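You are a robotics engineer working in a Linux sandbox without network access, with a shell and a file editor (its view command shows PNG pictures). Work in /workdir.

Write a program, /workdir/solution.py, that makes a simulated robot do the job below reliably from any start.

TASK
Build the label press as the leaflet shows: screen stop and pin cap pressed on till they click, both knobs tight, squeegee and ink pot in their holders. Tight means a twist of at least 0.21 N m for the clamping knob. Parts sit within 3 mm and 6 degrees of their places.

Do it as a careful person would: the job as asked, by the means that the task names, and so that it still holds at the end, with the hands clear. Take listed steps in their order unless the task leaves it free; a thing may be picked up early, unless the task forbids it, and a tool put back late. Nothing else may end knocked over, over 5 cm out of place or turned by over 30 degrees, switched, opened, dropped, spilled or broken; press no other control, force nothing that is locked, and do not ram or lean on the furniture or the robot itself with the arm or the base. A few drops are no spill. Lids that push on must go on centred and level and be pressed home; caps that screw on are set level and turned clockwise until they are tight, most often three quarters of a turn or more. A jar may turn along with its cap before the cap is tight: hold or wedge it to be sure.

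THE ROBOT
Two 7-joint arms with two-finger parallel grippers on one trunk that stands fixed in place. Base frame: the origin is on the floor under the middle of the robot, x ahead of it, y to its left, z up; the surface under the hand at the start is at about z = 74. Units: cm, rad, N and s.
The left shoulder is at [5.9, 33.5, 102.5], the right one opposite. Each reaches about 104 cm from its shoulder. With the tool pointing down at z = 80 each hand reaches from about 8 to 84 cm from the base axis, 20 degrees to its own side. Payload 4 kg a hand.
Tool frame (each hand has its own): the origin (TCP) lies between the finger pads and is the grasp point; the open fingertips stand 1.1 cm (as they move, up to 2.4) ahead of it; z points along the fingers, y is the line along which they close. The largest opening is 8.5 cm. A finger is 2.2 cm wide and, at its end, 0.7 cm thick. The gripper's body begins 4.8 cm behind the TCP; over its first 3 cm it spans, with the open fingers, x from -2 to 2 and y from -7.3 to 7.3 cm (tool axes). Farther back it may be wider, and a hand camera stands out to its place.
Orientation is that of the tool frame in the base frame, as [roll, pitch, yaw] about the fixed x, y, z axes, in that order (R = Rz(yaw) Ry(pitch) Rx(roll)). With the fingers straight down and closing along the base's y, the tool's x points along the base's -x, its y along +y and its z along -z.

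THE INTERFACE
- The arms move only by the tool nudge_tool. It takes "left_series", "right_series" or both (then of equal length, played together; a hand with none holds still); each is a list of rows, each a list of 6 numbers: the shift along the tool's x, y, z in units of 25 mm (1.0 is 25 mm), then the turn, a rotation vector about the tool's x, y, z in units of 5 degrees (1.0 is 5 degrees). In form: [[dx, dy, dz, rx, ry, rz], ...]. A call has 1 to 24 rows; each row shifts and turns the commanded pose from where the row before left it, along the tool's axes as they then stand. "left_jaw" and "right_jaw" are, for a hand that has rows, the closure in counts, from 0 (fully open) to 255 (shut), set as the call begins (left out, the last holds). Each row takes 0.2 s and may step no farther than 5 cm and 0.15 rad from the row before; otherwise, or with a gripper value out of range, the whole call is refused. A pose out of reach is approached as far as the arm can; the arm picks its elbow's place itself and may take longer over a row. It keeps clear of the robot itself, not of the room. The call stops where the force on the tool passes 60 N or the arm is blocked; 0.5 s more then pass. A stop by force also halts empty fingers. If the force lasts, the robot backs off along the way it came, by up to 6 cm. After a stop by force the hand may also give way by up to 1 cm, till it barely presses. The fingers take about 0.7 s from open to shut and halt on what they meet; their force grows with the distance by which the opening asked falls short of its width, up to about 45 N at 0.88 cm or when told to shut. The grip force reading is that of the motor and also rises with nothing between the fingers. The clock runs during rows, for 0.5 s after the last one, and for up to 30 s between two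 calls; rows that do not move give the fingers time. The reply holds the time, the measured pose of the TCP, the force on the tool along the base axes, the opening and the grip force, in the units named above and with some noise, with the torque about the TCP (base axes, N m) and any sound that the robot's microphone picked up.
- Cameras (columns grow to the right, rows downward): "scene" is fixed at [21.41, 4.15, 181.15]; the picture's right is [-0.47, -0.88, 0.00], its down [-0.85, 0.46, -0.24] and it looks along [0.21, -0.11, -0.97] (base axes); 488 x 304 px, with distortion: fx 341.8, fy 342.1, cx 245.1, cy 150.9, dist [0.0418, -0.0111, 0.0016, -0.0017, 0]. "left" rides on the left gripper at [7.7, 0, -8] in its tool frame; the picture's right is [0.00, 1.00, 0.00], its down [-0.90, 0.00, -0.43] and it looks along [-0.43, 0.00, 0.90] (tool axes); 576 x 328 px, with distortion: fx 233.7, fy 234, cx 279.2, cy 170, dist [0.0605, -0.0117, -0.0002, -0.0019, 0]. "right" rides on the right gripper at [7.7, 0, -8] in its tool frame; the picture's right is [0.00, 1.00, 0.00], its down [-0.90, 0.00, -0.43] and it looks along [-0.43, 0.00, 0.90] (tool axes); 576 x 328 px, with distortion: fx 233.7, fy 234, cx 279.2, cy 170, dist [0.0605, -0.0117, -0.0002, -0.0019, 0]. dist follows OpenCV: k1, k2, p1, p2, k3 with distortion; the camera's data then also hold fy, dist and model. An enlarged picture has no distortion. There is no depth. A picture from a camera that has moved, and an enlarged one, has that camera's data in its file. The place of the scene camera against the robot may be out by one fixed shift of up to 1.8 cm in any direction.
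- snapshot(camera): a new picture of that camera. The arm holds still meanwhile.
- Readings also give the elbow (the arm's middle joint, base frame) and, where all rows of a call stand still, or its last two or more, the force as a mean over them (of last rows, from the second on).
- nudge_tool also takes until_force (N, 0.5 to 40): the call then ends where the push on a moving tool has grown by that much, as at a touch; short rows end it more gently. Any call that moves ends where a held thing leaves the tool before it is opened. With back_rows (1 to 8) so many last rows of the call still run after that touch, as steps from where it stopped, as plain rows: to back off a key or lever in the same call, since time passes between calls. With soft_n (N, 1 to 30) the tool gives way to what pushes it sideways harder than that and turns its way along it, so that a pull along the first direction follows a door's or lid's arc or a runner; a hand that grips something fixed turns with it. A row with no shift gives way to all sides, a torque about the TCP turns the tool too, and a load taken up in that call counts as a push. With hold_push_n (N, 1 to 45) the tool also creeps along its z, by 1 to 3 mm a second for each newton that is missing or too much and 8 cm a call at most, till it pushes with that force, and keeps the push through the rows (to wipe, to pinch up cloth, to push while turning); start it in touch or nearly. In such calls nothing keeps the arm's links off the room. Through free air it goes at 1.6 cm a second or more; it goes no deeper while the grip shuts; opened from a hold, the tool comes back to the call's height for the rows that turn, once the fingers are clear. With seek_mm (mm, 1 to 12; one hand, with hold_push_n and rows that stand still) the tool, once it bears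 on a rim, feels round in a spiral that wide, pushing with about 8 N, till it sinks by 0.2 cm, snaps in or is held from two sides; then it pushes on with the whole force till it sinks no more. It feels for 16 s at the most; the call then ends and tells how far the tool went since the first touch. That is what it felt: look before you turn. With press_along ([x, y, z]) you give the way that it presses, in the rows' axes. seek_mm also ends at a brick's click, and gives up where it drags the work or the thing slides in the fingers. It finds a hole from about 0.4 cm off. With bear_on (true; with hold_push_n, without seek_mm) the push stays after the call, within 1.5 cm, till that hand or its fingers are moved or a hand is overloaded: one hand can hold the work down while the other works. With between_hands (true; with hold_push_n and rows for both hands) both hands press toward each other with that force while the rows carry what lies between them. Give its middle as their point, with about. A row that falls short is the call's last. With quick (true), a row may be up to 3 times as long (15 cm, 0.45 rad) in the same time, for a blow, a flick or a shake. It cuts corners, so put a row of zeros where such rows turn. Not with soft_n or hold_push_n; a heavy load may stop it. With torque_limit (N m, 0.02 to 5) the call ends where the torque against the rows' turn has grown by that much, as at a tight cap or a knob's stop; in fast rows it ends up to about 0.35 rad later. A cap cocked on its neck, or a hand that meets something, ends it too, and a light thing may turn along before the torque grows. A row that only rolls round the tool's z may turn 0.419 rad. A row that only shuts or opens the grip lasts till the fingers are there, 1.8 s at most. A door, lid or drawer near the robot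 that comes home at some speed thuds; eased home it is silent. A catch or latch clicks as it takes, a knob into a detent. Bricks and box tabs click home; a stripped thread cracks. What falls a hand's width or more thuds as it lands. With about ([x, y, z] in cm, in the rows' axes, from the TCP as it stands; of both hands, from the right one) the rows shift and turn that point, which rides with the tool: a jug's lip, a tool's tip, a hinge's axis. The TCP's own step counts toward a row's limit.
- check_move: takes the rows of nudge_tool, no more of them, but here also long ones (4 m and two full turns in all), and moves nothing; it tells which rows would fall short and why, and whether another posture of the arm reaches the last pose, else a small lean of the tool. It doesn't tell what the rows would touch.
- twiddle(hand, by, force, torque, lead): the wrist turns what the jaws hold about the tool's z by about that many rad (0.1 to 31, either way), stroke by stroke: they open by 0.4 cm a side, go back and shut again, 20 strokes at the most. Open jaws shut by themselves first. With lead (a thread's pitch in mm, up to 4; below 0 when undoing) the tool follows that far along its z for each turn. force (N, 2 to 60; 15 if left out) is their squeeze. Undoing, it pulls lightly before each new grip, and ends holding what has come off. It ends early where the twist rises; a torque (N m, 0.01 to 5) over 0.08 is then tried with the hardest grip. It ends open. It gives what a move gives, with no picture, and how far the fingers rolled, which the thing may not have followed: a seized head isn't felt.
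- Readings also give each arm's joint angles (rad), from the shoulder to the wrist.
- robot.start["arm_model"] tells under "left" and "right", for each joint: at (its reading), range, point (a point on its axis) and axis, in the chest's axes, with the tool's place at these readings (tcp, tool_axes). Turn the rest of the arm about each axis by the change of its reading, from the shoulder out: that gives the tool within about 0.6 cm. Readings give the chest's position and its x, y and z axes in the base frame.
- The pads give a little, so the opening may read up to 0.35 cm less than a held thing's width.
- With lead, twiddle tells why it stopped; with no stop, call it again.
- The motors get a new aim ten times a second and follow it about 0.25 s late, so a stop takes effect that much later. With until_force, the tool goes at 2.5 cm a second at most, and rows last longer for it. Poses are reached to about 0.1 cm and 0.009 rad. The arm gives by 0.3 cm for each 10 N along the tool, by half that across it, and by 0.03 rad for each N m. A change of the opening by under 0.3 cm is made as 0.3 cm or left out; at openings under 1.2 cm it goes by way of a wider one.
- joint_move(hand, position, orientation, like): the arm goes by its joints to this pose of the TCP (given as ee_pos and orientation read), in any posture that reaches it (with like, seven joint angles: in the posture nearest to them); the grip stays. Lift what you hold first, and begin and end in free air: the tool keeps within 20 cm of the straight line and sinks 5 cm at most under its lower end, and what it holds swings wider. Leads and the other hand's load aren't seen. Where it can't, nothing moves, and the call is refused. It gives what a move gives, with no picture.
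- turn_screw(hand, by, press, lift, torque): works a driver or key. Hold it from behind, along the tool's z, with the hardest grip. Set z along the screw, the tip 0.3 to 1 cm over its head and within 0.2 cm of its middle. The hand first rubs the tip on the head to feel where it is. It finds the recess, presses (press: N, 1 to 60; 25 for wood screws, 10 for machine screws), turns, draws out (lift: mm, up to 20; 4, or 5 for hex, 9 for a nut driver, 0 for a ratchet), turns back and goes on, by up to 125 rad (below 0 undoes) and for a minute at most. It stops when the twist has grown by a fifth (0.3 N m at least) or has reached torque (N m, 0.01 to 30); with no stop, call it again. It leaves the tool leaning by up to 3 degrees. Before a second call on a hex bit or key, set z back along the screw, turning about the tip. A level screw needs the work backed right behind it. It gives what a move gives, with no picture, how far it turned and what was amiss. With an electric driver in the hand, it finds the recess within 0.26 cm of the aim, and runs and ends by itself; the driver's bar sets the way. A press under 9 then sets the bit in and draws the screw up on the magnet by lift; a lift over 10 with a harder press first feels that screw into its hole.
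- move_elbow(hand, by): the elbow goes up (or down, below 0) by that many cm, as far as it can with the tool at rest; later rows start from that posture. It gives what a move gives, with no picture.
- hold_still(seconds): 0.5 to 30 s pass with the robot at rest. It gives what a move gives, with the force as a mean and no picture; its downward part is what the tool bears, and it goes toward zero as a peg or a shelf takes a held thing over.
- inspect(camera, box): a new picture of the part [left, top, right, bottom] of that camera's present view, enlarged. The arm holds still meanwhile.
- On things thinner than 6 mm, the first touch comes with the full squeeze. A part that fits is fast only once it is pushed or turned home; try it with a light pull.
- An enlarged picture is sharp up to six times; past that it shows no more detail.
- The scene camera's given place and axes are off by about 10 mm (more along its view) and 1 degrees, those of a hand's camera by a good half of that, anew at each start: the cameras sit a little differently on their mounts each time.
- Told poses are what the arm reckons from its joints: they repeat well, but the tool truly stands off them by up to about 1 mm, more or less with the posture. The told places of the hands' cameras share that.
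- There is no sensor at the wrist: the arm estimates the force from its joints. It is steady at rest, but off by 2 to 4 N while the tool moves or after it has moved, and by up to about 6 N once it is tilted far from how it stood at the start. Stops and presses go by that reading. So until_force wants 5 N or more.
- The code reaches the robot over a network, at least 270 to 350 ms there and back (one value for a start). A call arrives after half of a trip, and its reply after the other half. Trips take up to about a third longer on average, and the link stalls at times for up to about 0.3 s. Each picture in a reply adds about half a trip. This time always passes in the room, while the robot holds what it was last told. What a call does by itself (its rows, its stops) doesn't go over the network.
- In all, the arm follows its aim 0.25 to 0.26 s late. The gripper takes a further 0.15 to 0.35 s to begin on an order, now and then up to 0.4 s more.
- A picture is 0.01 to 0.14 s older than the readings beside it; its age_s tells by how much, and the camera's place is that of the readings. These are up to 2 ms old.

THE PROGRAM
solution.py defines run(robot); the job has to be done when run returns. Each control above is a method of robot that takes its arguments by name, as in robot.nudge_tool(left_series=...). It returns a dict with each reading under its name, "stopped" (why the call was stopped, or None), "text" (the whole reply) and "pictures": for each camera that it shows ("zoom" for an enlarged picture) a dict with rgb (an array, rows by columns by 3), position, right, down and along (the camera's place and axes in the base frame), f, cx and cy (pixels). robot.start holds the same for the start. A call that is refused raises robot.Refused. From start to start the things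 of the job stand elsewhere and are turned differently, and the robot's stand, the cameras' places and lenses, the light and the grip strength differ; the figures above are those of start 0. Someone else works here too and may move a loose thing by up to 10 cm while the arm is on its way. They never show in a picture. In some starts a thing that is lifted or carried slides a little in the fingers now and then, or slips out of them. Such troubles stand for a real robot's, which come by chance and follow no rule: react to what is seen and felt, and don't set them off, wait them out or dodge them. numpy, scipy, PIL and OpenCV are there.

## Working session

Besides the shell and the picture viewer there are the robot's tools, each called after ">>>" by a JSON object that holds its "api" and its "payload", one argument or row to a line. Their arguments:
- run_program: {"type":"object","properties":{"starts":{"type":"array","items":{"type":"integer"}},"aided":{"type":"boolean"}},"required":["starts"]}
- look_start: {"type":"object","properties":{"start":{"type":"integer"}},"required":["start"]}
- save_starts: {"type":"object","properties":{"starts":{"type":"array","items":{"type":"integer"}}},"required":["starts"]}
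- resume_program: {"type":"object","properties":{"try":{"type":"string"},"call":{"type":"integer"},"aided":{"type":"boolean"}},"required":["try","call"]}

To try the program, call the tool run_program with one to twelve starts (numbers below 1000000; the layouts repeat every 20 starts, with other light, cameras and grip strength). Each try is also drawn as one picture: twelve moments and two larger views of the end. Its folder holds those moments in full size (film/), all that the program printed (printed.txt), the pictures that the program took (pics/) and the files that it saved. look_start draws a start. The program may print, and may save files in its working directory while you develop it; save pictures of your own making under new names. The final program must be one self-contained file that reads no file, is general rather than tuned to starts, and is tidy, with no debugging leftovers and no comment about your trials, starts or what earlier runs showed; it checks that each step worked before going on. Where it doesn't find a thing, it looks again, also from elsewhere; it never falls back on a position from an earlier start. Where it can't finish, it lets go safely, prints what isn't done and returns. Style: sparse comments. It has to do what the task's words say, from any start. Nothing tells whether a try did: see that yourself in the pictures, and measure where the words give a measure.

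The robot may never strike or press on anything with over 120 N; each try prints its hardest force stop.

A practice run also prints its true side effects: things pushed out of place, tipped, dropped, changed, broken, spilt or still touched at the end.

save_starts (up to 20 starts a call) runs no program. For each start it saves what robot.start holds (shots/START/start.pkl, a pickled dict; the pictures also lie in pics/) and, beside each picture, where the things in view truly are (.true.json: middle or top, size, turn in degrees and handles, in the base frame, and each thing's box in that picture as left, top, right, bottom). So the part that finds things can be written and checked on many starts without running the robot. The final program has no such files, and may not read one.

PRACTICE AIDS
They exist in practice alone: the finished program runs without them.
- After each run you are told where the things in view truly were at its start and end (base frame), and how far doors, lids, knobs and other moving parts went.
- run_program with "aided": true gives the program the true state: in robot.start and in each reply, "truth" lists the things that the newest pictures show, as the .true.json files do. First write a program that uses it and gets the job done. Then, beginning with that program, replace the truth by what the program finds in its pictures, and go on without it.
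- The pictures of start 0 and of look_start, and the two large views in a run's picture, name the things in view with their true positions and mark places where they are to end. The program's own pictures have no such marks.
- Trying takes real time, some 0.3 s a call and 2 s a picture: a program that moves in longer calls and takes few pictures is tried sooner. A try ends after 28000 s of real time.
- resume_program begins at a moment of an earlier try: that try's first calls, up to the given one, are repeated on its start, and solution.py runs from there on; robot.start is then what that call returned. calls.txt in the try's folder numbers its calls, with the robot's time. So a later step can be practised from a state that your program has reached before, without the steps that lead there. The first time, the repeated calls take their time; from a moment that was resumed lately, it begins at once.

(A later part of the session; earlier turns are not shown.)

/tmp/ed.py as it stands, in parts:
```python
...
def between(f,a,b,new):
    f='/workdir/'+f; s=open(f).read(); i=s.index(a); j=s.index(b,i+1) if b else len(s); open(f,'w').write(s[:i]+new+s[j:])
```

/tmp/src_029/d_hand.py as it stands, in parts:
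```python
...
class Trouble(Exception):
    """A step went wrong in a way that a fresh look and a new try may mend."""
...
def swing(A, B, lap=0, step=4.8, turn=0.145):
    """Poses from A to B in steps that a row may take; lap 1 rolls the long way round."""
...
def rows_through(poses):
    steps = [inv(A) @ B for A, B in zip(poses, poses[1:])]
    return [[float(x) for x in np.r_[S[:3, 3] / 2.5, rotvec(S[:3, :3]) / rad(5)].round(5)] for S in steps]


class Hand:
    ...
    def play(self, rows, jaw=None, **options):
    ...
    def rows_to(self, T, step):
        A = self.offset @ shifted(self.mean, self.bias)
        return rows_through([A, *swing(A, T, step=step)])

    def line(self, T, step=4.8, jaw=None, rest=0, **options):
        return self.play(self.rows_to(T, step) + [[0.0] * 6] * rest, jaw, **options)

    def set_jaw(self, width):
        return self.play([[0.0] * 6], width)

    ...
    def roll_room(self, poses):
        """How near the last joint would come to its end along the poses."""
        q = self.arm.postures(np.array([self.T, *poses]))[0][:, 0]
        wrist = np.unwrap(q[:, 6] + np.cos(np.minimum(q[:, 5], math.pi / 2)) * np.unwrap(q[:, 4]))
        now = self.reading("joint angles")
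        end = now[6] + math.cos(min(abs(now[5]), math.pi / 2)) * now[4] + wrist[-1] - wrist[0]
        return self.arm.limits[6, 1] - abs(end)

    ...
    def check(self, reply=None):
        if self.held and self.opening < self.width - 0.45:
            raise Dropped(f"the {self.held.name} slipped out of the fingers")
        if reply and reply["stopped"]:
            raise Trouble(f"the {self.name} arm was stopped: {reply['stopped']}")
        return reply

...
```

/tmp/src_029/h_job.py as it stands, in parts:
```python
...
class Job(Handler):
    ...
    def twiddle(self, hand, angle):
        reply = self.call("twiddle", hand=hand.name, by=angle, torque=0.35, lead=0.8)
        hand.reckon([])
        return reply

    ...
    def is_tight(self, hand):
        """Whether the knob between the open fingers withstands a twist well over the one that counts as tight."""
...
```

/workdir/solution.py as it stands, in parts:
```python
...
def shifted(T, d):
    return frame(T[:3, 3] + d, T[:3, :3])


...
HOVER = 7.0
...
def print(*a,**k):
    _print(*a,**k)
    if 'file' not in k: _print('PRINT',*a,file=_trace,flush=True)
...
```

```bash
cd /workdir && cat src/a_geom.py src/e_plan.py; sed -n '120,217p' src/b_models.py
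```

```text
"""Builds the label press with two arms and their hand cameras. Units: cm, rad, N."""
import copy
import functools
import itertools
import math

import cv2
import numpy as np
from scipy import ndimage
from scipy.spatial import ConvexHull, cKDTree
from scipy.spatial.transform import Rotation

X, Y, Z = np.eye(3)
DOWN = np.diag([-1.0, 1.0, -1.0])
TABLE = 74.0
rad = math.radians


# ---------------------------------------------------------------- geometry

def rot(v):
    return cv2.Rodrigues(np.array(v, float))[0]


def rotvec(R):
    return Rotation.from_matrix(R).as_rotvec()


def unit(v):
    v = np.asarray(v, float)
    return v / np.maximum(np.linalg.norm(v, axis=-1, keepdims=True), 1e-12)


def norm(v):
    return float(np.linalg.norm(v))


def wrap(a):
    return (a + math.pi) % (2 * math.pi) - math.pi


def frame(p=(0, 0, 0), R=None):
    T = np.eye(4)
    T[:3, 3] = p
    if R is not None:
        T[:3, :3] = R
    return T


def spin(v):
    return frame(R=rot(v))


def inv(T):
    return frame(-T[:3, :3].T @ T[:3, 3], T[:3, :3].T)


def apply(T, P):
    return np.asarray(P, float) @ T[:3, :3].T + T[:3, 3]


def shifted(T, d):
    return frame(T[:3, 3] + d, T[:3, :3])


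def nudged(T, d):
    """T shifted by d[:3] and turned by d[3:] about its own origin, in the outer axes."""
    return frame(T[:3, 3] + d[:3], rot(d[3:]) @ T[:3, :3])


def gap(A, B):
    """The six numbers that nudge A onto B."""
    return np.r_[B[:3, 3] - A[:3, 3], rotvec(B[:3, :3] @ A[:3, :3].T)]


def heading(T):
    return math.atan2(T[1, 0], T[0, 0])


def upright(up):
    """A turn that brings this direction to the vertical."""
    axis = np.cross(up, Z)
    return rot((unit(axis) if norm(axis) > 1e-6 else X) * math.atan2(norm(axis), up[2]))


def circle(r, n=32, at=(0, 0), phase=0.0):
    a = phase + np.arange(n) * 2 * math.pi / n
    return np.c_[np.cos(a), np.sin(a)] * r + at


def oblong(w, d, r=0.0, at=(0, 0)):
    pts = []
    for k, (sx, sy) in enumerate(((1, 1), (-1, 1), (-1, -1), (1, -1))):
        for a in np.linspace(0, math.pi / 2, 6 if r else 1) + k * math.pi / 2:
            pts.append((sx * (w / 2 - r) + r * math.cos(a), sy * (d / 2 - r) + r * math.sin(a)))
    return np.array(pts) + at


def hull_planes(P):
    eq = ConvexHull(P).equations
    return eq[np.unique(eq.round(4), axis=0, return_index=True)[1]]


def beyond(edges, P):
    """How far the points lie outside a convex outline on the level."""
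    return (P[..., :2] @ edges[:, :2].T + edges[:, 2]).max(-1)


class Shape:
    """Convex solids, and points along the edges that a camera can see on them."""

    def __init__(self, pitch=0.25):
        self.pitch, self.solids, self.rows = pitch, [], []

    def edge(self, a, b, n1, n2, sharp, weight):
        n = max(1, round(norm(b - a) / self.pitch))
        w = weight * min(1.0, norm(b - a) / self.pitch + 0.2)
        for s in (np.arange(n) + 0.5) / n:
            self.rows.append(np.r_[a + s * (b - a), unit(b - a), n1, n2, sharp, w])

    def prism(self, outline, z0, z1, T=np.eye(4), top=1.0, foot=1.0, side=1.0, solid=True, paint=None, taper=None):
        """The weights say how far each kind of edge is trusted; taper is the outline at the top."""
        upper = outline if taper is None else taper
        lo = apply(T, np.c_[outline, np.full(len(outline), z0)])
        hi = apply(T, np.c_[upper, np.full(len(outline), z1)])
        up = T[:3, 2]
        normals = unit(np.cross(np.roll(lo, -1, 0) - lo, hi - lo))
        for i, n in enumerate(normals):
            j = (i + 1) % len(lo)
            if top:
                self.edge(hi[i], hi[j], n, up, top > 0, abs(top))
            if foot:
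                self.edge(lo[i], lo[j], n, -up, foot > 0, abs(foot))
            if side:
                self.edge(lo[i], hi[i], n, normals[i - 1], side > 0 and n @ normals[i - 1] < 0.85, abs(side))
        if solid:
            P = np.r_[lo, hi]
            self.solids.append((hull_planes(P), P, paint))
        return self

    def rim(self, outline, z, T=np.eye(4), face=1, weight=1.0):
        P = apply(T, np.c_[outline, np.full(len(outline), z)])
        for a, b in zip(P, np.roll(P, -1, 0)):
            self.edge(a, b, face * T[:3, 2], face * T[:3, 2], True, weight)
        return self

    def add(self, other, T):
        for row in other.rows:
            self.rows.append(np.r_[apply(T, row[:3]), (row[3:12].reshape(3, 3) @ T[:3, :3].T).ravel(), row[12:]])
        self.solids += [(hull_planes(apply(T, P)), apply(T, P), paint) for _, P, paint in other.solids]
        return self

    def done(self):
        rows = np.array(self.rows).reshape(-1, 14)
        self.P, self.tangent, self.n1, self.n2 = (rows[:, k:k + 3] for k in (0, 3, 6, 9))
        self.sharp, self.weight = rows[:, 12] > 0, rows[:, 13]
        paints = {paint for _, _, paint in self.solids if paint}
        self.paints = sorted(paints | {"metal"} if "steel" in paints else paints)
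        self.corners = np.vstack([s[1] for s in self.solids])
        self.low, self.high = self.corners.min(0), self.corners.max(0)
        self.mid = (self.low + self.high) / 2
        self.radius = float(np.linalg.norm(self.corners - self.mid, axis=1).max())
        return self

    def distance(self, P, limit):
        """How near the points P come to the shape, up to limit; below 0 if they are in it."""
        P = P[((P > self.low - limit) & (P < self.high + limit)).all(1)]
        for planes, corners, _ in self.solids if len(P) else ():
            Q = P[((P > corners.min(0) - max(limit, 0)) & (P < corners.max(0) + max(limit, 0))).all(1)]
            if len(Q):
                limit = min(limit, (Q @ planes[:, :3].T + planes[:, 3]).max(1).min())
        return limit

    def facing(self, eye):
        d = unit(eye - self.P)
        a, b = (d * self.n1).sum(1), (d * self.n2).sum(1)
        return np.flatnonzero(np.where(self.sharp, np.maximum(a, b) > 0.08, (a > 0) != (b > 0)))

    def outward(self, k, eye, ways):
        """For edge points on the outline, 1 where the way leads out of the shape and -1 where into it; else 0."""
        d = eye - self.P[k]
        outline = ((d * self.n1[k]).sum(1) > 0) != ((d * self.n2[k]).sum(1) > 0)
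        return np.sign((ways * (self.n1[k] + self.n2[k])).sum(1)) * outline

    def hides(self, P, eye, margin=-0.04):
        """Which of the points P this shape hides from the eye."""
        hidden = np.zeros(len(P), bool)
        ray = eye - P
        length2 = (ray * ray).sum(1)
        for planes, corners, _ in self.solids:
            mid = corners.mean(0)
            t = np.clip(((mid - P) * ray).sum(1) / length2, 0, 1)
            reach = np.linalg.norm(corners - mid, axis=1).max() + max(margin, 0)
            near = np.flatnonzero(~hidden & (np.linalg.norm(P + t[:, None] * ray - mid, axis=1) < reach))
            if len(near):
                a = P[near] @ planes[:, :3].T + planes[:, 3] - margin
                b = ray[near] @ planes[:, :3].T
                t = -a / np.where(np.abs(b) < 1e-9, 1e-9, b)
                hidden[near] = np.where(b < 0, t, 0).max(1, initial=0) < np.where(b < 0, 1, t).min(1, initial=1)
        return hidden


# ---------------------------------------------------------------- choosing a hand and a grasp

HOVER = 7.0


@functools.lru_cache(None)
def grasps_of(kind):
    """Poses of the tool in the part's frame, their widths and costs, and which of them are spares."""
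    found, shallow = [], [(*pinch, least - 0.25, least - 0.75) for *pinch, _, least in kind.pinches]
    for spare, pinches in enumerate((kind.pinches, kind.spares + shallow)):
        for middle, axis, width, most, least in pinches:
            skin = np.vstack(hand_points(round(width + 0.5, 1)))
            pads = [np.array([(x, y, fingertip(width) - 1.25 + z) for x in span(0.9, 0.3) for z in span(1, 0.25)])
                    for y in (width / 2 - 0.35, 0.35 - width / 2)]
            for angle, side, bite in itertools.product(range(0, 360, 15), (1, -1), np.arange(most, least - 0.01, -0.25)):
                z, y = rot(axis * rad(angle)) @ np.roll(axis, 1), side * axis
                G = frame(middle + z * (bite - fingertip(width)), np.c_[np.cross(y, z), y, z])
                holds = not spare or all(kind.shape.distance(apply(G, pad), 0) < 0 for pad in pads)
                if holds and kind.shape.distance(apply(G, skin), 0.05) >= 0.05:
                    found.append((G, width, 0.7 * (most - bite) * (1 + spare) + 0.3 * abs(math.sin(2 * rad(angle))) + spare, bool(spare)))
    return tuple(np.array(column) for column in zip(*found))


@functools.lru_cache(None)
def hand_corners(width):
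    return tuple(P[ConvexHull(P).vertices] for P in hand_points(width))


class Plan:
    """The hand takes the thing with the tool at grasp in its frame, and brings it to the target."""

    def __init__(self, cost, planner, hand, j, turn, target, final):
        self.cost, self.planner, self.hand, self.turn, self.target, self.final = cost, planner, hand, turn, target, final
        self.key, self.grasp, self.width = (planner.kind, hand, j), planner.G[j], planner.widths[j]


class Planner:
    """A keen planner makes do with spare pinches, more slant and less room round the fingers."""

    def __init__(self, job, thing, keen=False):
        self.job, self.thing, self.kind, self.keen = job, thing, thing.kind, keen
        self.G, self.widths, self.costs, self.spare = grasps_of(thing.kind)
        self.slant, self.play, self.margin = (0.6, 0.5, 0.05) if keen else (0.3, 0.9, 0.1)

    def candidates(self, T):
        """The pairs of a like turn and a grasp that come from above and keep off the table, and the tool's poses."""
        tools = T @ self.kind.alike[:, None] @ self.G
        fine = (abs(tools[..., 2, 1]) < self.slant) & (tools[..., 2, 2] < -0.3) & (self.keen | ~self.spare)
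        for width in set(self.widths):
            i, j = np.nonzero(fine & (self.widths == width))
            for P, margin in zip(hand_corners(round(width, 1)), (0.1, 0.5)):
                fine[i, j] &= (tools[i, j, 2, :3] @ P.T).min(1, initial=99) + tools[i, j, 2, 3] > self.job.level + margin
        i, j = np.nonzero(fine)
        return i, j, tools[i, j]

    def strain(self, hand, tools):
        tilt = np.arccos(np.clip(-tools[:, 2, 2], -1, 1))
        return hand.arm.ease(tools)[0] + 0.6 * tilt ** 2 + 4 * abs(tools[:, 2, 1])

    def room(self, tool, width, least):
        fingers, body = hand_points(round(min(width, OPEN), 1))
        return min(self.job.clearance(apply(tool, fingers), least + 0.1, [self.thing]),
                   self.job.clearance(apply(tool, body), least + 0.45, [self.thing]) - 0.35) >= least

    def options(self, hand, way, spare, least):
        """For each grasp its cost along the way, and the like turn of the part that makes it so."""
        i, j, tools = self.candidates(way[-1])
        moves = [T @ inv(way[-1]) for T in way]
        strain = np.max([self.strain(hand, move @ tools) for move in moves], 0)
        cost, turn = np.full(len(self.G), np.inf), np.zeros(len(self.G), int)
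        for k in strain.argsort()[:np.isfinite(strain).sum()]:
            if cost[j[k]] == np.inf and all(self.room(move @ tools[k], self.widths[j[k]] + extra, least)
                                            for move, extra in [(moves[-1], 0), *((move, spare) for move in moves[::-1])]):
                cost[j[k]], turn[j[k]] = strain[k], i[k]
        return cost, turn

    def on_table(self, hand, T):
        return self.options(hand, [shifted(T, Z * h) for h in (HOVER, HOVER / 2, 0)], self.play, self.margin)

    def rough(self, hand, T):
        """The costs of on_table, were nothing in the way."""
        _, j, tools = self.candidates(T)
        cost = np.full(len(self.G), np.inf)
        np.minimum.at(cost, j, self.strain(hand, tools))
        return cost

    def halts(self):
        """Poses on the table in which the thing might be set down and gripped anew."""
        kind, now = self.kind, self.thing.T[2, :3]
        usual = (kind.alike[:, :3, :3] @ kind.rests[0][2, :3] @ now).max() > 0.95
        for spot in self.job.free_spots(self.thing):
            for rest in kind.all_rests[:1 if usual else None]:
                for yaw in np.arange(0, kind.period(rest) - 0.01, rad(20)):
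                    yield frame([*spot, self.job.level], rot(Z * yaw)) @ rest

    def refuges(self, hand):
        """The halts at which the hand can set the thing down as it holds it now, easiest first."""
        found = []
        for T in self.halts():
            T = max(T @ self.kind.alike, key=lambda P: P[2, :3] @ hand.grip[2, :3] * -1 - abs(P[2, :3] @ hand.grip[1, :3]))
            for P in (T, frame(T[:3, 3]) @ spin(Z * math.pi) @ frame(R=T[:3, :3])):
                tool = P @ inv(hand.grip)
                found.append((self.strain(hand, tool[None])[0] + norm(gap(hand.T, tool) * (0.02, 0.02, 0, 0.3, 0.3, 0.3)), P, tool))
        found.sort(key=lambda f: f[0])
        return [P for cost, P, tool in found[:40] if cost < np.inf and self.room(shifted(tool, Z * 0.6), hand.width + 1, 0.0)]

    def plan(self, way, handicaps):
        """The next move toward the end of the way: straight there, or to a halt on the table."""
        hands, bans = self.job.hands, self.job.bans
        own = np.array([[cost + bans.get((self.kind, hand, j), 0) for j, cost in enumerate(self.costs)] for hand in hands])
        pick, pick_turn = map(np.array, zip(*[self.on_table(hand, self.thing.T) for hand in hands]))
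        place, place_turn = map(np.array, zip(*[Planner(self.job, self.thing).options(hand, way, 0.7, 0.02) for hand in hands]))
        place += handicaps
        if self.kind is KNOB:
            place[:, self.G[:, 2, 2] > -0.999] = np.inf  # it is turned in the grasp that sets it on
        if place.min() == np.inf:
            raise Blocked(f"the fingers have no room to fit the {self.kind.name}")
        pick, target, final = pick + own + 2 * self.keen, way[-1], True
        cost = (pick + place).min()
        note("plan", self.kind.name, self.keen, np.isfinite(pick).sum(1), np.isfinite(place).sum(1), (pick + place).min(1).round(2))  #dev
        if cost > 5 and pick.min() < np.inf:
            halt = self.relay(pick, place, own)
            if halt and halt[0] + 2.5 < cost:
                (_, target, place, place_turn), cost, final = halt, halt[0] + 2.5, False
        h, j = np.unravel_index((pick + place).argmin(), pick.shape)
        return Plan(cost, self, hands[h], j, self.kind.alike[pick_turn[h, j]], target @ self.kind.alike[place_turn[h, j]], final)

    def relay(self, pick, place, own):
        """The best first halt on a way over up to three: its cost, its pose, and the costs and turns of the grasps there."""
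        halts, hands = list(self.halts()), self.job.hands
        if not halts:
            return None
        M, checked = np.array([[self.rough(hand, T) for hand in hands] for T in halts]), {}
        for attempt in range(26):
            onward = place
            for _ in range(3):
                rest = (M + own + onward).min((1, 2))
                onward = np.minimum(place, (M + rest[:, None, None] + 2.5).min(0))
            total = (pick + M).min((1, 2)) + rest
            k = total.argmin() if attempt < 25 else min(checked, key=total.__getitem__)
            if total[k] == np.inf:
                return None
            if k in checked:
                note("relay", total[k].round(2), halts[k][:3, 3].round(1), halts[k][2, :3].round(2))  #dev
                return total[k], halts[k], M[k], checked[k]
            M[k], checked[k] = map(np.array, zip(*[self.on_table(hand, halts[k]) for hand in hands]))
    return s.done()


def leaflet_shape():
    board = frame(R=rot(-X * rad(28)))
    s = Shape(0.8).prism(oblong(42, 0.3, 0, (0, 0.15)), 0, 29.7, board)
    return s.prism(np.array([[0, 0], [19.3, 0], [11, 20]]), -21.4, 21.4, ALONG_X, top=0, foot=0, side=0).done()


def turns(axis, n):
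    return [spin(axis * 2 * math.pi * k / n) for k in range(n)]


def either_way_up(alike, height):
    return alike + [frame((0, 0, height), rot(X * math.pi)) @ T for T in alike]


class Kind:
    """A sort of thing: its shape, the side that is up as it comes, the turns that leave it alike, where to grip it."""

    def __init__(self, name, shape, up=Z, alike=(np.eye(4),), pinches=(), spares=(), count=1):
        self.name, self.shape, self.alike, self.count = name, shape, np.array(alike), count
        self.pinches, self.spares = pinches, spares
        self.rests = [self.rest(up)]

    def rest(self, up):
        """The pose when it lies on the level z = 0 with its middle over the origin."""
        R = upright(np.array(up, float))
        return frame([*-(R @ self.shape.mid)[:2], -(self.shape.corners @ R[2]).min()], R)

    def period(self, rest):
        up = rest[2, :3]
        return 2 * math.pi / sum(norm(S[:3, :3] @ up - up) < 0.02 for S in self.alike)

    def all_rests(self):
        """Every way that it can lie, the usual one first."""
        hulls = [ConvexHull(P) for _, P, _ in self.shape.solids]
        centre = np.average([h.points.mean(0) for h in hulls], 0, [h.volume for h in hulls])
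        planes, ups = hull_planes(self.shape.corners), [self.rests[0][2, :3]]
        depth = -(planes[:, :3] @ centre + planes[:, 3])
        for k in depth.argsort():
            n = planes[k, :3]
            stable = (planes[:, :3] @ (centre + n * depth[k]) + planes[:, 3]).max() < 1e-3
            if stable and (self.alike[:, :3, :3] @ -n @ np.array(ups).T).max() < math.cos(rad(20)):
                ups.append(-n)
        return [self.rest(up) for up in ups]


# A pinch: its middle, the line along which the fingers close, its width, the most and least that the tips pass the middle.
# The second list holds spare pinches, which only serve to get a thing out of an awkward place.
BASE = Kind("base", base_shape())
STOP = Kind("screen stop", stop_shape(), X, turns(Z, 24), [((0, 0, 4.0), X, 1.9, 0.75, 0.0)],
            [((0, 0, 2.5), X, 1.9, 0.75, 0.0), ((0, 0, 2.66), Z, 5.2, 0.7, 0.2)])
POST = Kind("platen post", post_shape(), Z, either_way_up(turns(Z, 4), 4.0), [((0, 0, 3.0), X, 3.0, 0.85, 0.1)],
            [((0, 0, 2.0), Z, 4.0, 0.5, -0.5)])
PLATEN = Kind("platen", platen_shape(), Z, turns(Z, 2), [((0, 0, 1.5), X, 5.6, 0.85, 0.1)],
              [((0, 3.0, 1.5), X, 5.6, 0.35, -0.15), ((0, 3.5, 1.5), Z, 1.0, 0.0, -1.0), ((0, 0, 0.5), Y, 3.8, 0.3, 0.3)])
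BLOCK = Kind("hinge block", block_shape(), Z, turns(Z, 2), [((0, 0, 5.6), X, 1.6, 0.7, 0.2), ((0, 0, 4.8), Y, 3.2, 0.75, -0.25)],
             [((0, 0, z), axis, width, 0.5, 0.0) for z in (1.2, 3.2) for axis, width in ((X, 1.6), (Y, 3.2))], 2)
HEAD = Kind("press head", head_shape(), Z, [np.eye(4)], [((0, -3.5, 2.4), X, 6.5, 1.2, 0.7)],
            [((x, 0, 1.3), Z, 2.6, 0.8, 0.3) for x in (-3, 0, 3)] + [((0, -1.94, 0.9), Y, 6.5, 0.7, 0.45), ((0, -4, 0.4), Z, 0.8, 0.5, 0.0)])
PIN = Kind("hinge pin", pin_shape(), unit([-0.056, 0, 1]), turns(X, 24), [((-1.35, 0, 0), Y, 2.2, 1.0, 0.25)],
           [((x, 0, 0), Y, 0.8, 0.5, 0.25) for x in (2, 5, 8.5)])
CAP = Kind("pin cap", cap_shape(), Z, turns(X, 6), [((1.45, 0, 0), Y, 2.3, 0.8, 0.05), ((1.45, 0, 0), Z, 2.0, 0.8, 0.05)],
           [((1.1, 0, 0), X, 2.1, 0.8, 0.05)])
SCREEN = Kind("screen", screen_shape(), Z, [np.eye(4)],
              [((0, 5.8, 0.9), Y, 1.6, 0.3, 0.3)] + [((x, -0.5, 0.9), X, 1.6, 0.6, 0.6) for x in (-5.2, 5.2)],
              [((0, -9.2, 0.9), Y, 1.6, 0.6, 0.6)] + [((x, y, 0.9), X, 1.6, 0.6, 0.6) for x in (-5.2, 5.2) for y in (-5, 3)])
BAR = Kind("clamp bar", bar_shape(), Z, either_way_up(turns(Z, 2), 1.1),
           [((0, 0, 0.55), Y, 2.2, 0.3, 0.05), ((0, 0, 0.55), Z, 1.1, 0.8, 0.05)],
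           [((3, 0, 0.55), Y, 2.2, 0.3, 0.05), ((3, 0, 0.55), Z, 1.1, 0.8, 0.05)])
KNOB = Kind("knob", knob_shape(), Z, turns(Z, 5), [((0, 0, 1.65), X, 3.0, 0.5, 0.0)], [((0, 0, 1.15), Z, 2.3, 0.6, 0.1)], 2)
POT = Kind("ink pot", pot_shape(), Z, turns(Z, 24), [((0, 0, 3.0), X, 4.0, 1.2, 0.45)],
           [((0, 0, 1.8), X, 3.8, 0.75, 0.25), ((0, 0, 2.0), Z, 4.0, 0.5, -0.25)])
SQUEEGEE = Kind("squeegee", squeegee_shape(), X, turns(Z, 2), [((0, 0, 5.0), Y, 6.0, 0.7, -0.55)],
                [((0, 0, 3.0), Y, 6.0, 0.6, 0.1), ((0, 0, 3.2), Z, 6.4, 0.6, 0.1), ((0, 0, 4.2), X, 1.7, 0.0, -1.0)])
STAND = Kind("stand", stand_shape(), Z, turns(Z, 2))
CRADLE = Kind("cradle", cradle_shape(), Z, turns(Z, 2))
LEAFLET = Kind("leaflet", leaflet_shape())
END_FOR_END = frame([2.2, 0, 0], rot(Z * math.pi))
PIN_IN_CRADLE = frame([-5.15, 0, 2.4])
FULL_CRADLE = Kind("pin in its cradle", Shape().add(CRADLE.shape, np.eye(4)).add(PIN.shape, PIN_IN_CRADLE).done())
PARTS = STOP, POST, PLATEN, BLOCK, HEAD, PIN, CAP, SCREEN, BAR, KNOB, POT, SQUEEGEE


class Thing:
    def __init__(self, kind, T):
        self.kind, self.name, self.shape, self.T = kind, kind.name, kind.shape, T
        self.fitted, self.cradled, self.doubtful, self.quality = False, False, False, 0.0

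    @property
    def mid(self):
        return apply(self.T, self.shape.mid)

    @property
    def corners(self):
        return apply(self.T, self.shape.corners)
```

```bash
cd /workdir && python3 - <<'E'
exec(open('/tmp/ed.py').read())
f='src/d_hand.py'
between(f,'    def rows_to(self, T, step):','    def set_jaw(','''    def line(self, T, step=4.8, jaw=None, rest=0, lap=0, **options):
        A = self.offset @ shifted(self.mean, self.bias)
        return self.play(rows_through([A, *swing(A, T, lap, step)]) + [[0.0] * 6] * rest, jaw, **options)

''')
f='src/h_job.py'
between(f,'''        for _ in range(7):
            hand.check(hand.line(tool, 1.0, until_force=12))''','''        raise Trouble("the knob does not get tight")''','''        hand.check(hand.line(tool, 1.0, until_force=12))
        for _ in range(7):
            reply = self.twiddle(hand, 16)
            rolled += reply.get("fingers rolled", 12)
            lap = max((0, 1), key=lambda lap: hand.roll_room(swing(hand.T, tool, lap)))
            hand.check(hand.line(tool, 1.0, 4.6, lap=lap, until_force=12))
            if (reply["stopped"] or rolled > 45) and self.is_tight(hand):
                hand.line(shifted(hand.T, Z * HOVER), 2.5)
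                return hand
''')
E
grep -n rows_to src/*.py dev/*.py; cat > /tmp/unused.py <<'E'
import ast,re,collections
s=open('/workdir/solution.py').read(); t=ast.parse(s)
words=collections.Counter(re.findall(r'[A-Za-z_]\w*',s))
for n in ast.walk(t):
    if isinstance(n,(ast.FunctionDef,ast.ClassDef)) and words[n.name]<2 and not n.name.startswith('__'): print('def',n.name)
    if isinstance(n,ast.FunctionDef):
        st={x.id for x in ast.walk(n) if isinstance(x,ast.Name) and isinstance(x.ctx,ast.Store)}|{a.arg for a in n.args.args}
        ld={x.id for x in ast.walk(n) if isinstance(x,ast.Name) and isinstance(x.ctx,ast.Load)}
        if st-ld-{'_','self'}: print(n.name,st-ld-{'_','self'})
st={x.attr for x in ast.walk(t) if isinstance(x,ast.Attribute) and isinstance(x.ctx,ast.Store)}
ld={x.attr for x in ast.walk(t) if isinstance(x,ast.Attribute) and isinstance(x.ctx,ast.Load)}
print('attrs',st-ld)
for n in t.body:
    if isinstance(n,ast.Assign):
        for x in ast.walk(n):
            if isinstance(x,ast.Name) and isinstance(x.ctx,ast.Store) and words[x.id]<2: print('global',x.id)
    if isinstance(n,(ast.Import,ast.ImportFrom)):
        for a in n.names:
            if words[a.asname or a.name]<2: print('import',a.name)
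print('note' ,words['note'],'max line',max(map(len,s.split('\n'))),sum(len(l)>140 for l in s.split('\n')))
E
./build.sh final; python3 /tmp/unused.py; cat src/c_hunt.py
```

```text
2617 solution.py
def wrap
def run
blobs {'count'}
attrs set()
note 0 max line 154 10


# ---------------------------------------------------------------- finding things

# Against the table's colour: the ends of a line in (red - blue, green - purple), its width, the range of brightness.
PAINTS = {
    "table": ((-0.03, 0), (0.03, 0), 0.045, -1.0, 0.4),
    "wood": ((0.14, 0), (0.27, 0.01), 0.04, -0.8, 0.3),
    "white": ((-0.24, -0.035), (-0.4, -0.06), 0.045, -0.1, 1.2),
    "metal": ((-0.17, -0.025), (-0.43, -0.07), 0.045, -0.9, 1.5),
    "steel": ((-0.2, -0.03), (0.1, 0.01), 0.045, -1.8, -0.4),
    "black": ((-0.1, -0.02), (-0.42, -0.07), 0.06, -3.0, -0.5),
    "brass": ((0.2, 0.03), (0.7, 0.2), 0.1, -1.5, 0.6),
    "orange": ((0.55, -0.06), (1.6, 0.2), 0.1, -2.0, 0.5),
    "red": ((0.4, -0.3), (1.0, -0.56), 0.11, -2.0, 0.5),
    "pink": ((-0.25, -0.17), (0.0, -0.6), 0.07, -1.0, 0.9),
    "blue": ((-0.85, -0.15), (-1.6, -0.08), 0.11, -2.0, 0.4),
    "green": ((-0.46, 0.42), (-0.58, 0.68), 0.1, -1.5, 0.4),
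    "teal": ((-0.51, 0.04), (-0.7, 0.24), 0.055, -2.5, 0.3),
}
VIVID = "orange", "red", "pink", "blue", "green"
BURNT = 247


def tones(rgb, tint=None):
    """Brightness and colour. With a tint, burnt-out channels are taken to be as that tint would have them."""
    rgb = cv2.GaussianBlur(rgb.astype(np.float32), (0, 0), 0.6)
    r, g, b = np.log(rgb + 6).transpose(2, 0, 1)
    if tint is not None:
        r = np.maximum(r, (b + tint[0]) * (rgb[..., 0] > BURNT))
        g = np.maximum(g, (b + tint[0] / 2 + tint[1]) * (rgb[..., 1] > BURNT))
    return (r + g + b) / 3, np.dstack([r - b, g - (r + b) / 2])


def suiting(paint, light, colour):
    a, b, width, dark, bright = PAINTS[paint]
    way = np.subtract(b, a)
    off = colour - a - np.clip((colour - a) @ way / (way @ way), 0, 1)[..., None] * way
    return np.float32(np.exp(-0.5 * ((off * off).sum(2) / width ** 2 + (light - np.clip(light, dark, bright)) ** 2 / 0.15 ** 2)))


def streaks(image, half):
    """What is left of the image where only straight runs of twice this length count."""
    image, runs = cv2.morphologyEx(cv2.blur(image, (3, 3)), cv2.MORPH_CLOSE, np.ones((3, 3))), []
    for end in np.int32(circle(half, 32)[:16].round()):
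        line = cv2.line(np.zeros((2 * half + 1,) * 2, np.uint8), (half - end).tolist(), (half + end).tolist(), 1)
        runs.append(cv2.morphologyEx(image, cv2.MORPH_OPEN, line & line[::-1, ::-1]))
    return cv2.dilate(np.max(runs, 0), np.ones((5, 5)))


def table_tint(views):
    """The table's colour in this camera: the warmest one that fills much of the pictures."""
    tint = np.vstack([tones(cv2.blur(v.rgb, (3, 3)))[1][v.valid] for v in views])
    counts, rb, g = np.histogram2d(*tint.T, [np.arange(-0.2, 1.1, 0.02), np.arange(-0.2, 0.35, 0.02)])
    counts = cv2.GaussianBlur(counts, (0, 0), 1.2)
    i, j = np.nonzero((counts == cv2.dilate(counts, np.ones((5, 5)))) & (counts > 0.15 * counts.max()))
    return np.array([rb[i[-1]], g[j[-1]]]) + 0.01


class Canvas:
    """A coarse picture, and how well each pixel suits each paint. Pixels of known things count for nothing."""

    def __init__(self, view, point, density, known=(), top=None):
        self.full, self.view, tint = view, view.coarse(point, density), view.tint
        light, colour = tones(self.view.rgb, tint)
        plain = (np.linalg.norm(colour - tint, axis=2) < 0.09) & (self.view.rgb[..., 2] < BURNT)
        if plain.mean() > 0.06:
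            tint, level = np.median(colour[plain], 0), np.median(light[plain])
        else:
            level = np.median(light) + 0.4
        burnt = self.view.rgb > BURNT
        glare = burnt[..., 0] & (self.view.rgb[..., 2] > 226) & (self.view.rgb[..., 1] > 235) | burnt[..., 1] & (light > level + 0.35)
        table = suiting("table", light - level, colour - tint) * ~glare
        light, colour = tones(self.view.rgb)
        self.suits = {paint: suiting(paint, light - level, colour - tint) * ~glare * (1 - table * burnt[..., 0]) for paint in PAINTS}
        self.suits["table"], self.suits["white"][glare], self.suits["metal"][glare] = table, 1, 1
        self.suits["steel"] = np.maximum.reduce([0.7 * self.suits["steel"], self.suits["metal"], 0.47 * table])
        self.ground = np.maximum(self.suits["table"], self.suits["teal"])
        self.free = self.view.valid.copy()
        if top is not None:
            self.free &= beyond(top, self.view.on_level(np.dstack(np.mgrid[:self.view.h, :self.view.w][::-1]), TABLE)) < -0.5
        for shape, T in [*view.screens, *known]:
            self.cover(shape, T)

    def draw(self, shape, T, corner=(0, 0), size=None):
        """A mask for each paint of the shape. Steel mirrors the table, save on top."""
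        labels = np.zeros(size or self.free.shape, np.uint8)
        paints = [None, *shape.paints, None]
        for _, P, paint in sorted(shape.solids, key=lambda solid: -norm(apply(T, solid[1].mean(0)) - self.view.eye)):
            P = apply(T, P)
            for P, paint in [(P, paint)] + [(P[P[:, 2] > P[:, 2].max() - 0.25], "metal")] * (paint == "steel"):
                uv = np.clip(self.view.pixels(P) - corner, -4000, 4000)
                cv2.fillConvexPoly(labels, cv2.convexHull(np.int32(uv * 8)), paints.index(paint, 1), shift=3)
        return {paint: labels == k for k, paint in enumerate(paints) if k}

    def outline(self, shape, T):
        return np.any(list(self.draw(shape, T).values()), 0)

    def shows(self, shape, T, others):
        """The pixels at which no other body stands before this one."""
        v, u = np.nonzero(self.outline(shape, T))
        rays = self.view.on_level(np.c_[u, v], self.view.eye[2] - 100) - self.view.eye
        eye, rays = apply(inv(T), self.view.eye), rays @ T[:3, :3]
        depth = np.ones(len(u))
        for planes, _, _ in shape.solids:
            b = rays @ planes[:, :3].T
            t = -(planes[:, :3] @ eye + planes[:, 3]) / np.where(np.abs(b) < 1e-9, 1e-9, b)
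            enter, leave = np.where(b < 0, t, 0).max(1), np.where(b < 0, 1, t).min(1)
            depth = np.where(enter < leave, np.minimum(depth, enter), depth)
        mask = np.zeros(self.free.shape, bool)
        mask[v, u] = (depth < 1) & self.view.open_to(apply(T, eye + rays * depth[:, None] - 0.15 * unit(rays)), others)
        return mask

    def cover(self, shape, T, margin=1):
        if apply(inv(self.view.T) @ T, shape.corners)[:, 2].max() > 1:
            self.free &= cv2.dilate(np.uint8(self.outline(shape, T)), np.ones((2 * margin + 1,) * 2)) == 0

    def expect(self, bodies, paints, size):
        """Counts as ground what looks like the known body at its place, and what runs on far longer than size."""
        known, unpainted = self.suits["table"], np.zeros_like(self.free)
        for shape, T in bodies:
            for paint, mask in self.draw(shape, T).items():
                mask = cv2.dilate(np.uint8(mask), np.ones((5, 5))) > 0
                unpainted |= mask & (paint is None)
                known = np.maximum(known, mask * self.suits.get(paint, 0))
        self.ground, self.free = known, self.free & ~unpainted
        for paint in paints:
            suits = self.suits[paint] * (1 - known)
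            self.suits[paint] = suits * np.clip(1 - streaks(suits * ~unpainted, round(size)) / 0.7, 0, 1)

    def gain(self, paint):
        ground = self.suits["table"] if paint == "teal" else self.ground
        return np.float32((self.suits[paint] - (1 - self.suits[paint]) * (0.3 + 0.7 * ground)) * self.free)

    def scale(self, point):
        return self.view.f / apply(inv(self.view.T), point)[2]

    def judge(self, shape, T, others=None):
        """How well the colours agree where the shape shows, that area in square cm, and its share of the whole."""
        masks = self.draw(shape, T)
        free = self.free if others is None else self.free & self.shows(shape, T, others)
        shown = sum((m & free).sum() for m in masks.values()) + 1e-6
        whole = sum(m.sum() for m in masks.values()) / max(self.view.inside(self.view.pixels(apply(T, shape.P))).mean(), 0.01)
        gain = sum(self.gain(paint)[m & free].sum() for paint, m in masks.items() if paint)
        return gain / shown, shown / self.scale(apply(T, shape.mid)) ** 2, shown / (whole + 1e-6)

    def guesses(self, kind, rest, level, uv, reach):
        """The poses of this rest, with their middles within reach pixels of uv, that suit the colours best."""
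        shape, view = kind.shape, self.view
        height = level + apply(rest, shape.mid)[2]
        spot = view.on_level(uv, height)
        half = int(shape.radius * self.scale(spot) * 1.3) + 2
        corner = np.int32(uv) - half
        pad = half + reach
        gains = {paint: np.pad(self.gain(paint), pad)[corner[1] + half:, corner[0] + half:][:2 * pad + 1, :2 * pad + 1]
                 for paint in kind.shape.paints}
        period, found = kind.period(rest), []
        for yaw in np.linspace(0, period, math.ceil(period / np.clip(1.0 / shape.radius, 0.07, 0.3)), endpoint=False):
            T = frame([*spot[:2], level], rot(Z * yaw)) @ rest
            masks = self.draw(shape, T, corner, (2 * half + 1,) * 2)
            score = sum(cv2.matchTemplate(gains[paint], np.float32(masks[paint]), cv2.TM_CCORR) for paint in kind.shape.paints)
            v, u = np.unravel_index(score.argmax(), score.shape)
            there = view.on_level(np.add(uv, (u - reach, v - reach)), height)
            found.append((score[v, u] / self.scale(spot) ** 2, shifted(T, there - spot)))
        scores = [score for score, _ in found]
        peaks = [f for k, f in enumerate(found) if scores[k] >= max(scores[k - 1], scores[(k + 1) % len(found)])]
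        return sorted(peaks, key=lambda f: -f[0])[:4]

    def identify(self, kinds, blob, level, upset=(), others=()):
        """The thing that explains most of this blob, or None. kinds tells how likely each is."""
        v, u = np.nonzero(blob & self.free)
        if len(u) < 12:
            return None
        uv, reach = ((u.min() + u.max()) // 2, (v.min() + v.max()) // 2), int(max(np.ptp(u), np.ptp(v)) // 2 + 6)
        scale = self.scale(self.view.on_level(uv, level))
        near = (cv2.dilate(np.uint8(blob), np.ones((11, 11))) > 0) & self.free
        area = {paint: suits[near].sum() / scale ** 2 for paint, suits in self.suits.items()}
        guesses = [(score, T, kind, rest)
                   for kind in kinds if all(area[p] > 0.3 for p in set(kind.shape.paints) - {"brass", "black", "wood", "pink", "white"})
                   for rest in (kind.all_rests if kind in upset else kind.rests)
                   for score, T in self.guesses(kind, rest, level, uv, reach)]
        guesses.sort(key=lambda g: -g[0])
        best, merit = None, 0.0
        for score, T, kind, rest in guesses[:16]:
            if score < max(0.5 * guesses[0][0], 0.6):
                break
            step, prior = np.clip(0.35 / kind.shape.radius, 0.025, 0.12), FLAT if np.allclose(rest, kind.rests[0]) else LYING
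            for start in (T, snap(kind.shape, T, self.full, 0.6, turns=(-step, 0, step), density=8, others=others, level=True)):
                fit = refine(kind.shape, start, [self.full], prior, others=others)
                colour, shown, share = self.judge(kind.shape, fit.T)
                worth = shown * colour + 3 * math.sqrt(min(shown, 20)) * (fit.support - 0.3)
                worth *= kinds[kind] * (0.87 if prior is LYING else 1)
                note("cand", kind.name, apply(fit.T, kind.shape.mid), worth, colour, fit.support, share) if __name__ != "<run_path>" else None  #dev
                if colour > max(0.15, 0.6 - fit.support) and fit.support > 0.15 and share > max(0.45, 1 - 1.2 * fit.support) and worth > merit:
                    best, merit = Thing(kind, fit.T), worth
                    best.quality, best.doubtful = colour + fit.support, kind in upset
        return best

    def blobs(self, level, least=1.2):
        """Patches that nothing known accounts for."""
        strange = cv2.morphologyEx(np.uint8((self.ground < 0.15) & self.free), cv2.MORPH_OPEN, np.ones((3, 3)))
        count, labels, stats, middles = cv2.connectedComponentsWithStats(cv2.morphologyEx(strange, cv2.MORPH_CLOSE, np.ones((3, 3))))
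        return [labels == k for k in np.argsort(-stats[:, cv2.CC_STAT_AREA])
                if k and stats[k, cv2.CC_STAT_AREA] > least * self.scale(self.view.on_level(middles[k], level)) ** 2]

    def footprint(self, blob, level):
        """Points round the blob at this level."""
        return self.view.on_level(cv2.convexHull(cv2.findNonZero(np.uint8(blob)))[:, 0], level)


class Hunt:
    """Pictures of one place from several sides, searched for a thing that may lie in any way."""

    def __init__(self, kind, views, point, bodies, level):
        self.kind, self.shape, self.views, self.bodies, self.level = kind, kind.shape, views, bodies, level
        self.paints = self.shape.paints + ["white"] * ("steel" in self.shape.paints)  # steel glints
        self.areas = np.array([ConvexHull(P).area for _, P, _ in self.shape.solids])
        self.telling = self.paints.index(next((paint for paint in VIVID if paint in self.paints), self.shape.solids[self.areas.argmax()][2]))
        self.canvases = [Canvas(view, point, np.clip(20 / self.shape.radius, 4, 8)) for view in views]
        for canvas in self.canvases:
            canvas.expect(bodies, self.paints, (2 * self.shape.radius + 2) * canvas.scale(point))

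    def fill(self, point, reach, pitch):
        """Cuts the space round the point into cells: which of them each view shows, and how they suit the paints."""
        self.pitch, self.low = pitch, np.array([*(point[:2] - reach), self.level - pitch])
        counts = np.ceil(np.array([2 * reach, 2 * reach, min(13, point[2] + reach - self.level)]) / pitch).astype(int)
        P = self.low + pitch * np.moveaxis(np.indices(counts), 0, -1)
        self.seen = [c.view.open_to(P.reshape(-1, 3), self.bodies).reshape(counts) for c in self.canvases]
        seen = np.array(self.seen)[..., None]
        gains = [np.dstack([c.gain(paint) for paint in self.paints])[c.view.cells(c.view.pixels(P))] for c in self.canvases]
        self.gains = np.where(seen.any(0), (np.array(gains) * seen).mean(0), -0.3)
        self.gains[:, :, 0] = -1

    def cells(self, P):
        return tuple(np.moveaxis(np.clip((P - self.low) / self.pitch + 0.5, 0, np.array(self.gains.shape[:3]) - 1).astype(int), -1, 0))

    def places(self, point, reach):
        """Where the views agree on the thing's colours, likeliest first."""
        self.fill(point, reach, 0.6)
        gains = self.gains[..., self.telling] if self.paints[self.telling] in VIVID else self.gains.max(-1)
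        votes = ndimage.gaussian_filter(np.maximum(gains, 0), 1.0, mode="constant")
        peaks = np.argwhere((votes == ndimage.maximum_filter(votes, 9)) & (votes > 0.06))
        note("places", *[((self.low + 0.6 * p).round(1), round(votes[tuple(p)], 2)) for p in peaks[np.argsort(-votes[tuple(peaks.T)])][:5]])  #dev
        return self.low + self.pitch * peaks[np.argsort(-votes[tuple(peaks.T)])]

    def rate(self, R, mids, inner, paints, k):
        """How the colours and edges agree with these turns of the shape about these middles."""
        shape = self.shape
        colour = self.gains[(*self.cells(mids[:, None] + (inner - shape.mid) @ R.transpose(0, 2, 1)), paints)].mean(1)
        P = mids[:, None] + (shape.P[k] - shape.mid) @ R.transpose(0, 2, 1)
        ahead, cells = P + 0.01 * shape.tangent[k] @ R.transpose(0, 2, 1), self.cells(P)
        got, total = 0, 3
        for canvas, seen in zip(self.canvases, self.seen):
            view = canvas.view
            d = unit((view.eye - P) @ R)
            a, b = (d * shape.n1[k]).sum(2), (d * shape.n2[k]).sum(2)
            weight = shape.weight[k] * np.where(shape.sharp[k], np.maximum(a, b) > 0.08, (a > 0) != (b > 0))
            uv = view.pixels(P)
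            along = view.pixels(ahead) - uv
            way = np.round(np.arctan2(along[..., 1], along[..., 0]) * 8 / math.pi + 4).astype(int) % 8
            got = got + (weight * np.where(seen[cells], view.edges[(way, *view.cells(uv))], 0.2)).sum(1)
            total = total + weight.sum(1)
        return colour + 1.5 * got / total

    def thing(self, point, guesses=()):
        """The thing near this point, from the guesses and from random poses that are improved step by step; or None."""
        shape, chance = self.shape, np.random.default_rng(1)
        self.fill(point, 2 * shape.radius + 1, max(0.16, shape.radius / 14))
        solids = [shape.solids[i] for i in chance.choice(len(self.areas), 70, p=self.areas / self.areas.sum())]
        inner = np.array([chance.dirichlet(np.ones(2)) @ P[chance.choice(len(P), 2, False)] for _, P, _ in solids])
        paints = np.array([self.paints.index(paint) for _, _, paint in solids])
        k = chance.permutation(len(shape.P))[:260]
        rests = np.array(self.kind.all_rests)[:, :3, :3]
        R = np.r_[Rotation.random(1500, chance).as_matrix(),
                  Rotation.from_rotvec(chance.uniform(0, 2 * math.pi, (1500, 1)) * Z).as_matrix() @ rests[np.arange(1500) % len(rests)]]
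        odds = np.maximum(self.gains[..., self.telling], 0) ** 3 + 1e-9
        cells = np.unravel_index(chance.choice(odds.size, len(R), p=odds.ravel() / odds.sum()), odds.shape)
        anchors = chance.choice(inner[paints == self.telling], len(R)) - shape.mid
        mids = self.low + self.pitch * np.transpose(cells) - (R @ anchors[..., None])[..., 0]
        scores = self.rate(R, mids, inner, paints, k)
        for keep, size in zip((80, 70, 60, 50, 40, 30, 24, 20, 16, 14), np.geomspace(0.3, 0.04, 10)):
            best = np.argsort(-scores)[:keep]
            steps = chance.normal(0, size, (keep, 2000 // keep, 6)) * (np.arange(2000 // keep) > 0)[:, None]
            R = (Rotation.from_rotvec(steps[..., 3:].reshape(-1, 3)).as_matrix().reshape(keep, -1, 3, 3) @ R[best, None]).reshape(-1, 3, 3)
            mids = (mids[best, None] + steps[..., :3] * (0.6 + 0.3 * shape.radius)).reshape(-1, 3)
            scores = self.rate(R, mids, inner, paints, k).reshape(keep, -1)
            best = np.arange(keep) * scores.shape[1] + scores.argmax(1)
            R, mids, scores = R[best], mids[best], scores.max(1)
        fits = [refine(shape, T, self.views, ADRIFT, (0.2, 0.2, 0.15, 0.12, 0.1, 0.08, 0.08, 0.06, 0.06), self.bodies)
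                for T in (*guesses, *(frame(mid - turn @ shape.mid, turn) for turn, mid in zip(R, mids)))]
        looks = np.array([[canvas.judge(shape, fit.T, self.bodies) for canvas in self.canvases] for fit in fits])
        colours = (looks[..., 0] * looks[..., 2]).sum(1) / np.maximum(looks[..., 2].sum(1), 1.5)
        fit, colour = max(zip(fits, colours), key=lambda pair: 2 * pair[0].support + pair[1] + (pair[1] > 0.1))
        note("hunt", self.kind.name, apply(fit.T, shape.mid).round(2), fit.T[2, :3].round(2), round(fit.support, 2), round(colour, 2))  #dev
        return Thing(self.kind, fit.T) if colour > 0.1 and fit.support > max(0.2, 0.45 - 0.4 * colour) else None


def find_base(view, kind=BASE):
    below = view.on_level((view.w / 2, view.h / 2), TABLE)
    canvas = Canvas(view, below, 3)
    teal = cv2.morphologyEx(np.uint8((canvas.suits["teal"] > 0.3) & canvas.free), cv2.MORPH_OPEN, np.ones((5, 5)))
    count, _, stats, middles = cv2.connectedComponentsWithStats(teal)
    if count < 2:
        return None
    uv = np.int32(middles[1 + stats[1:, cv2.CC_STAT_AREA].argmax()])
    fits = []
    for score, T in canvas.guesses(kind, shifted(np.eye(4), -kind.shape.mid * (1, 1, 0)), TABLE, uv, 24):
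        if score > 150:
            T = snap(kind.shape, T, view, 2, np.arange(-1.5, 2, 0.75), np.radians([-3, -1.5, 0, 1.5, 3]))
            fits.append(refine(kind.shape, T, [view], np.array([1, 1, 1, 0.02, 0.02, 0.05]), np.geomspace(0.4, 0.1, 9)))
    return max(fits, key=lambda fit: fit.support, default=None)


GRID = np.dstack(np.mgrid[0:131, -110:91, 74:75][..., 0]).astype(float)


def survey_map(views):
    """For each cell of GRID: 1 where bare table was seen, -1 where only other things, else 0."""
    cells = np.zeros(GRID.shape[:2], np.float32)
    for view in views:
        canvas = Canvas(view, view.on_level((view.w / 2, view.h / 2), TABLE), 9)
        bare = cv2.morphologyEx(np.uint8(canvas.suits["table"] > 0.4), cv2.MORPH_OPEN, np.ones((5, 5)))
        _, labels, stats, _ = cv2.connectedComponentsWithStats(bare)
        bare = (bare > 0) & (stats[labels, cv2.CC_STAT_AREA] > 0.15 * stats[1:, cv2.CC_STAT_AREA].max(initial=0))
        uv = canvas.view.pixels(GRID)
        at = canvas.view.cells(uv)
        seen = canvas.view.inside(uv) & canvas.free[at]
        cells[seen & (cells == 0)] = -1
        cells[seen & bare[at]] = 1
    return cells


def find_leaflet(cells, views):
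    """The leaflet stands where a long strip without table has table before it and at both ends."""
    best, T = 0.45, None
    for yaw in np.radians(np.arange(-140, -39, 2)):
        x, y = np.moveaxis(np.dstack(np.mgrid[-27:28, -27:28]) @ rot(Z * yaw)[:2, :2], 2, 0)
        board = (abs(x) < 20) & (y > 0.3) & (y < 7)
        front, ends = (abs(x) < 21) & (y < -0.3) & (y > -4), (abs(x) > 22) & (abs(x) < 25.5) & (y > -1) & (y < 5)
        mask = front / front.sum() + ends / ends.sum() - 2 * board / board.sum()
        score = cv2.filter2D(cells, -1, np.float32(mask / 4), borderType=cv2.BORDER_CONSTANT)
        if score.max() > best:
            best, T = score.max(), frame(GRID[np.unravel_index(score.argmax(), score.shape)], rot(Z * yaw))
    return None if T is None else refine(LEAFLET.shape, T, views, np.array([1, 1, 0.02, 0.002, 0.002, 0.03]), (1, 0.8, 0.6, 0.4, 0.3)).T


def mouth_seen(T, view):
    """Whether the end of the cap that faces the camera is the one with the hole; None if neither end shows."""
    eye = apply(inv(T), view.eye)
    x = 0.04 if eye[0] < 1.1 else 2.16
    spots = [apply(T, np.c_[np.full(12, x), circle(r, 12)]) for r in (0.2, 0.7)]
    if abs(unit(eye - (x, 0, 0))[0]) < 0.22 or view.open_to(np.vstack(spots)).mean() < 0.8:
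        return None
    red = cv2.GaussianBlur(view.rgb[..., 0].astype(np.float32), (0, 0), 1) + 6
    middle, face = (np.median(red[view.cells(view.pixels(P))]) for P in spots)
    note("mouth", x, round(middle / face, 2), round(unit(eye - (x, 0, 0))[0], 2))  #dev
    return middle < 0.8 * face


def mouth_first(T, view):
    """The cap's pose, turned end for end if the picture says so."""
    seen = mouth_seen(T, view)
    if seen is None or seen == (apply(inv(T), view.eye)[0] < 1.1):
        return T
    return T @ END_FOR_END
```

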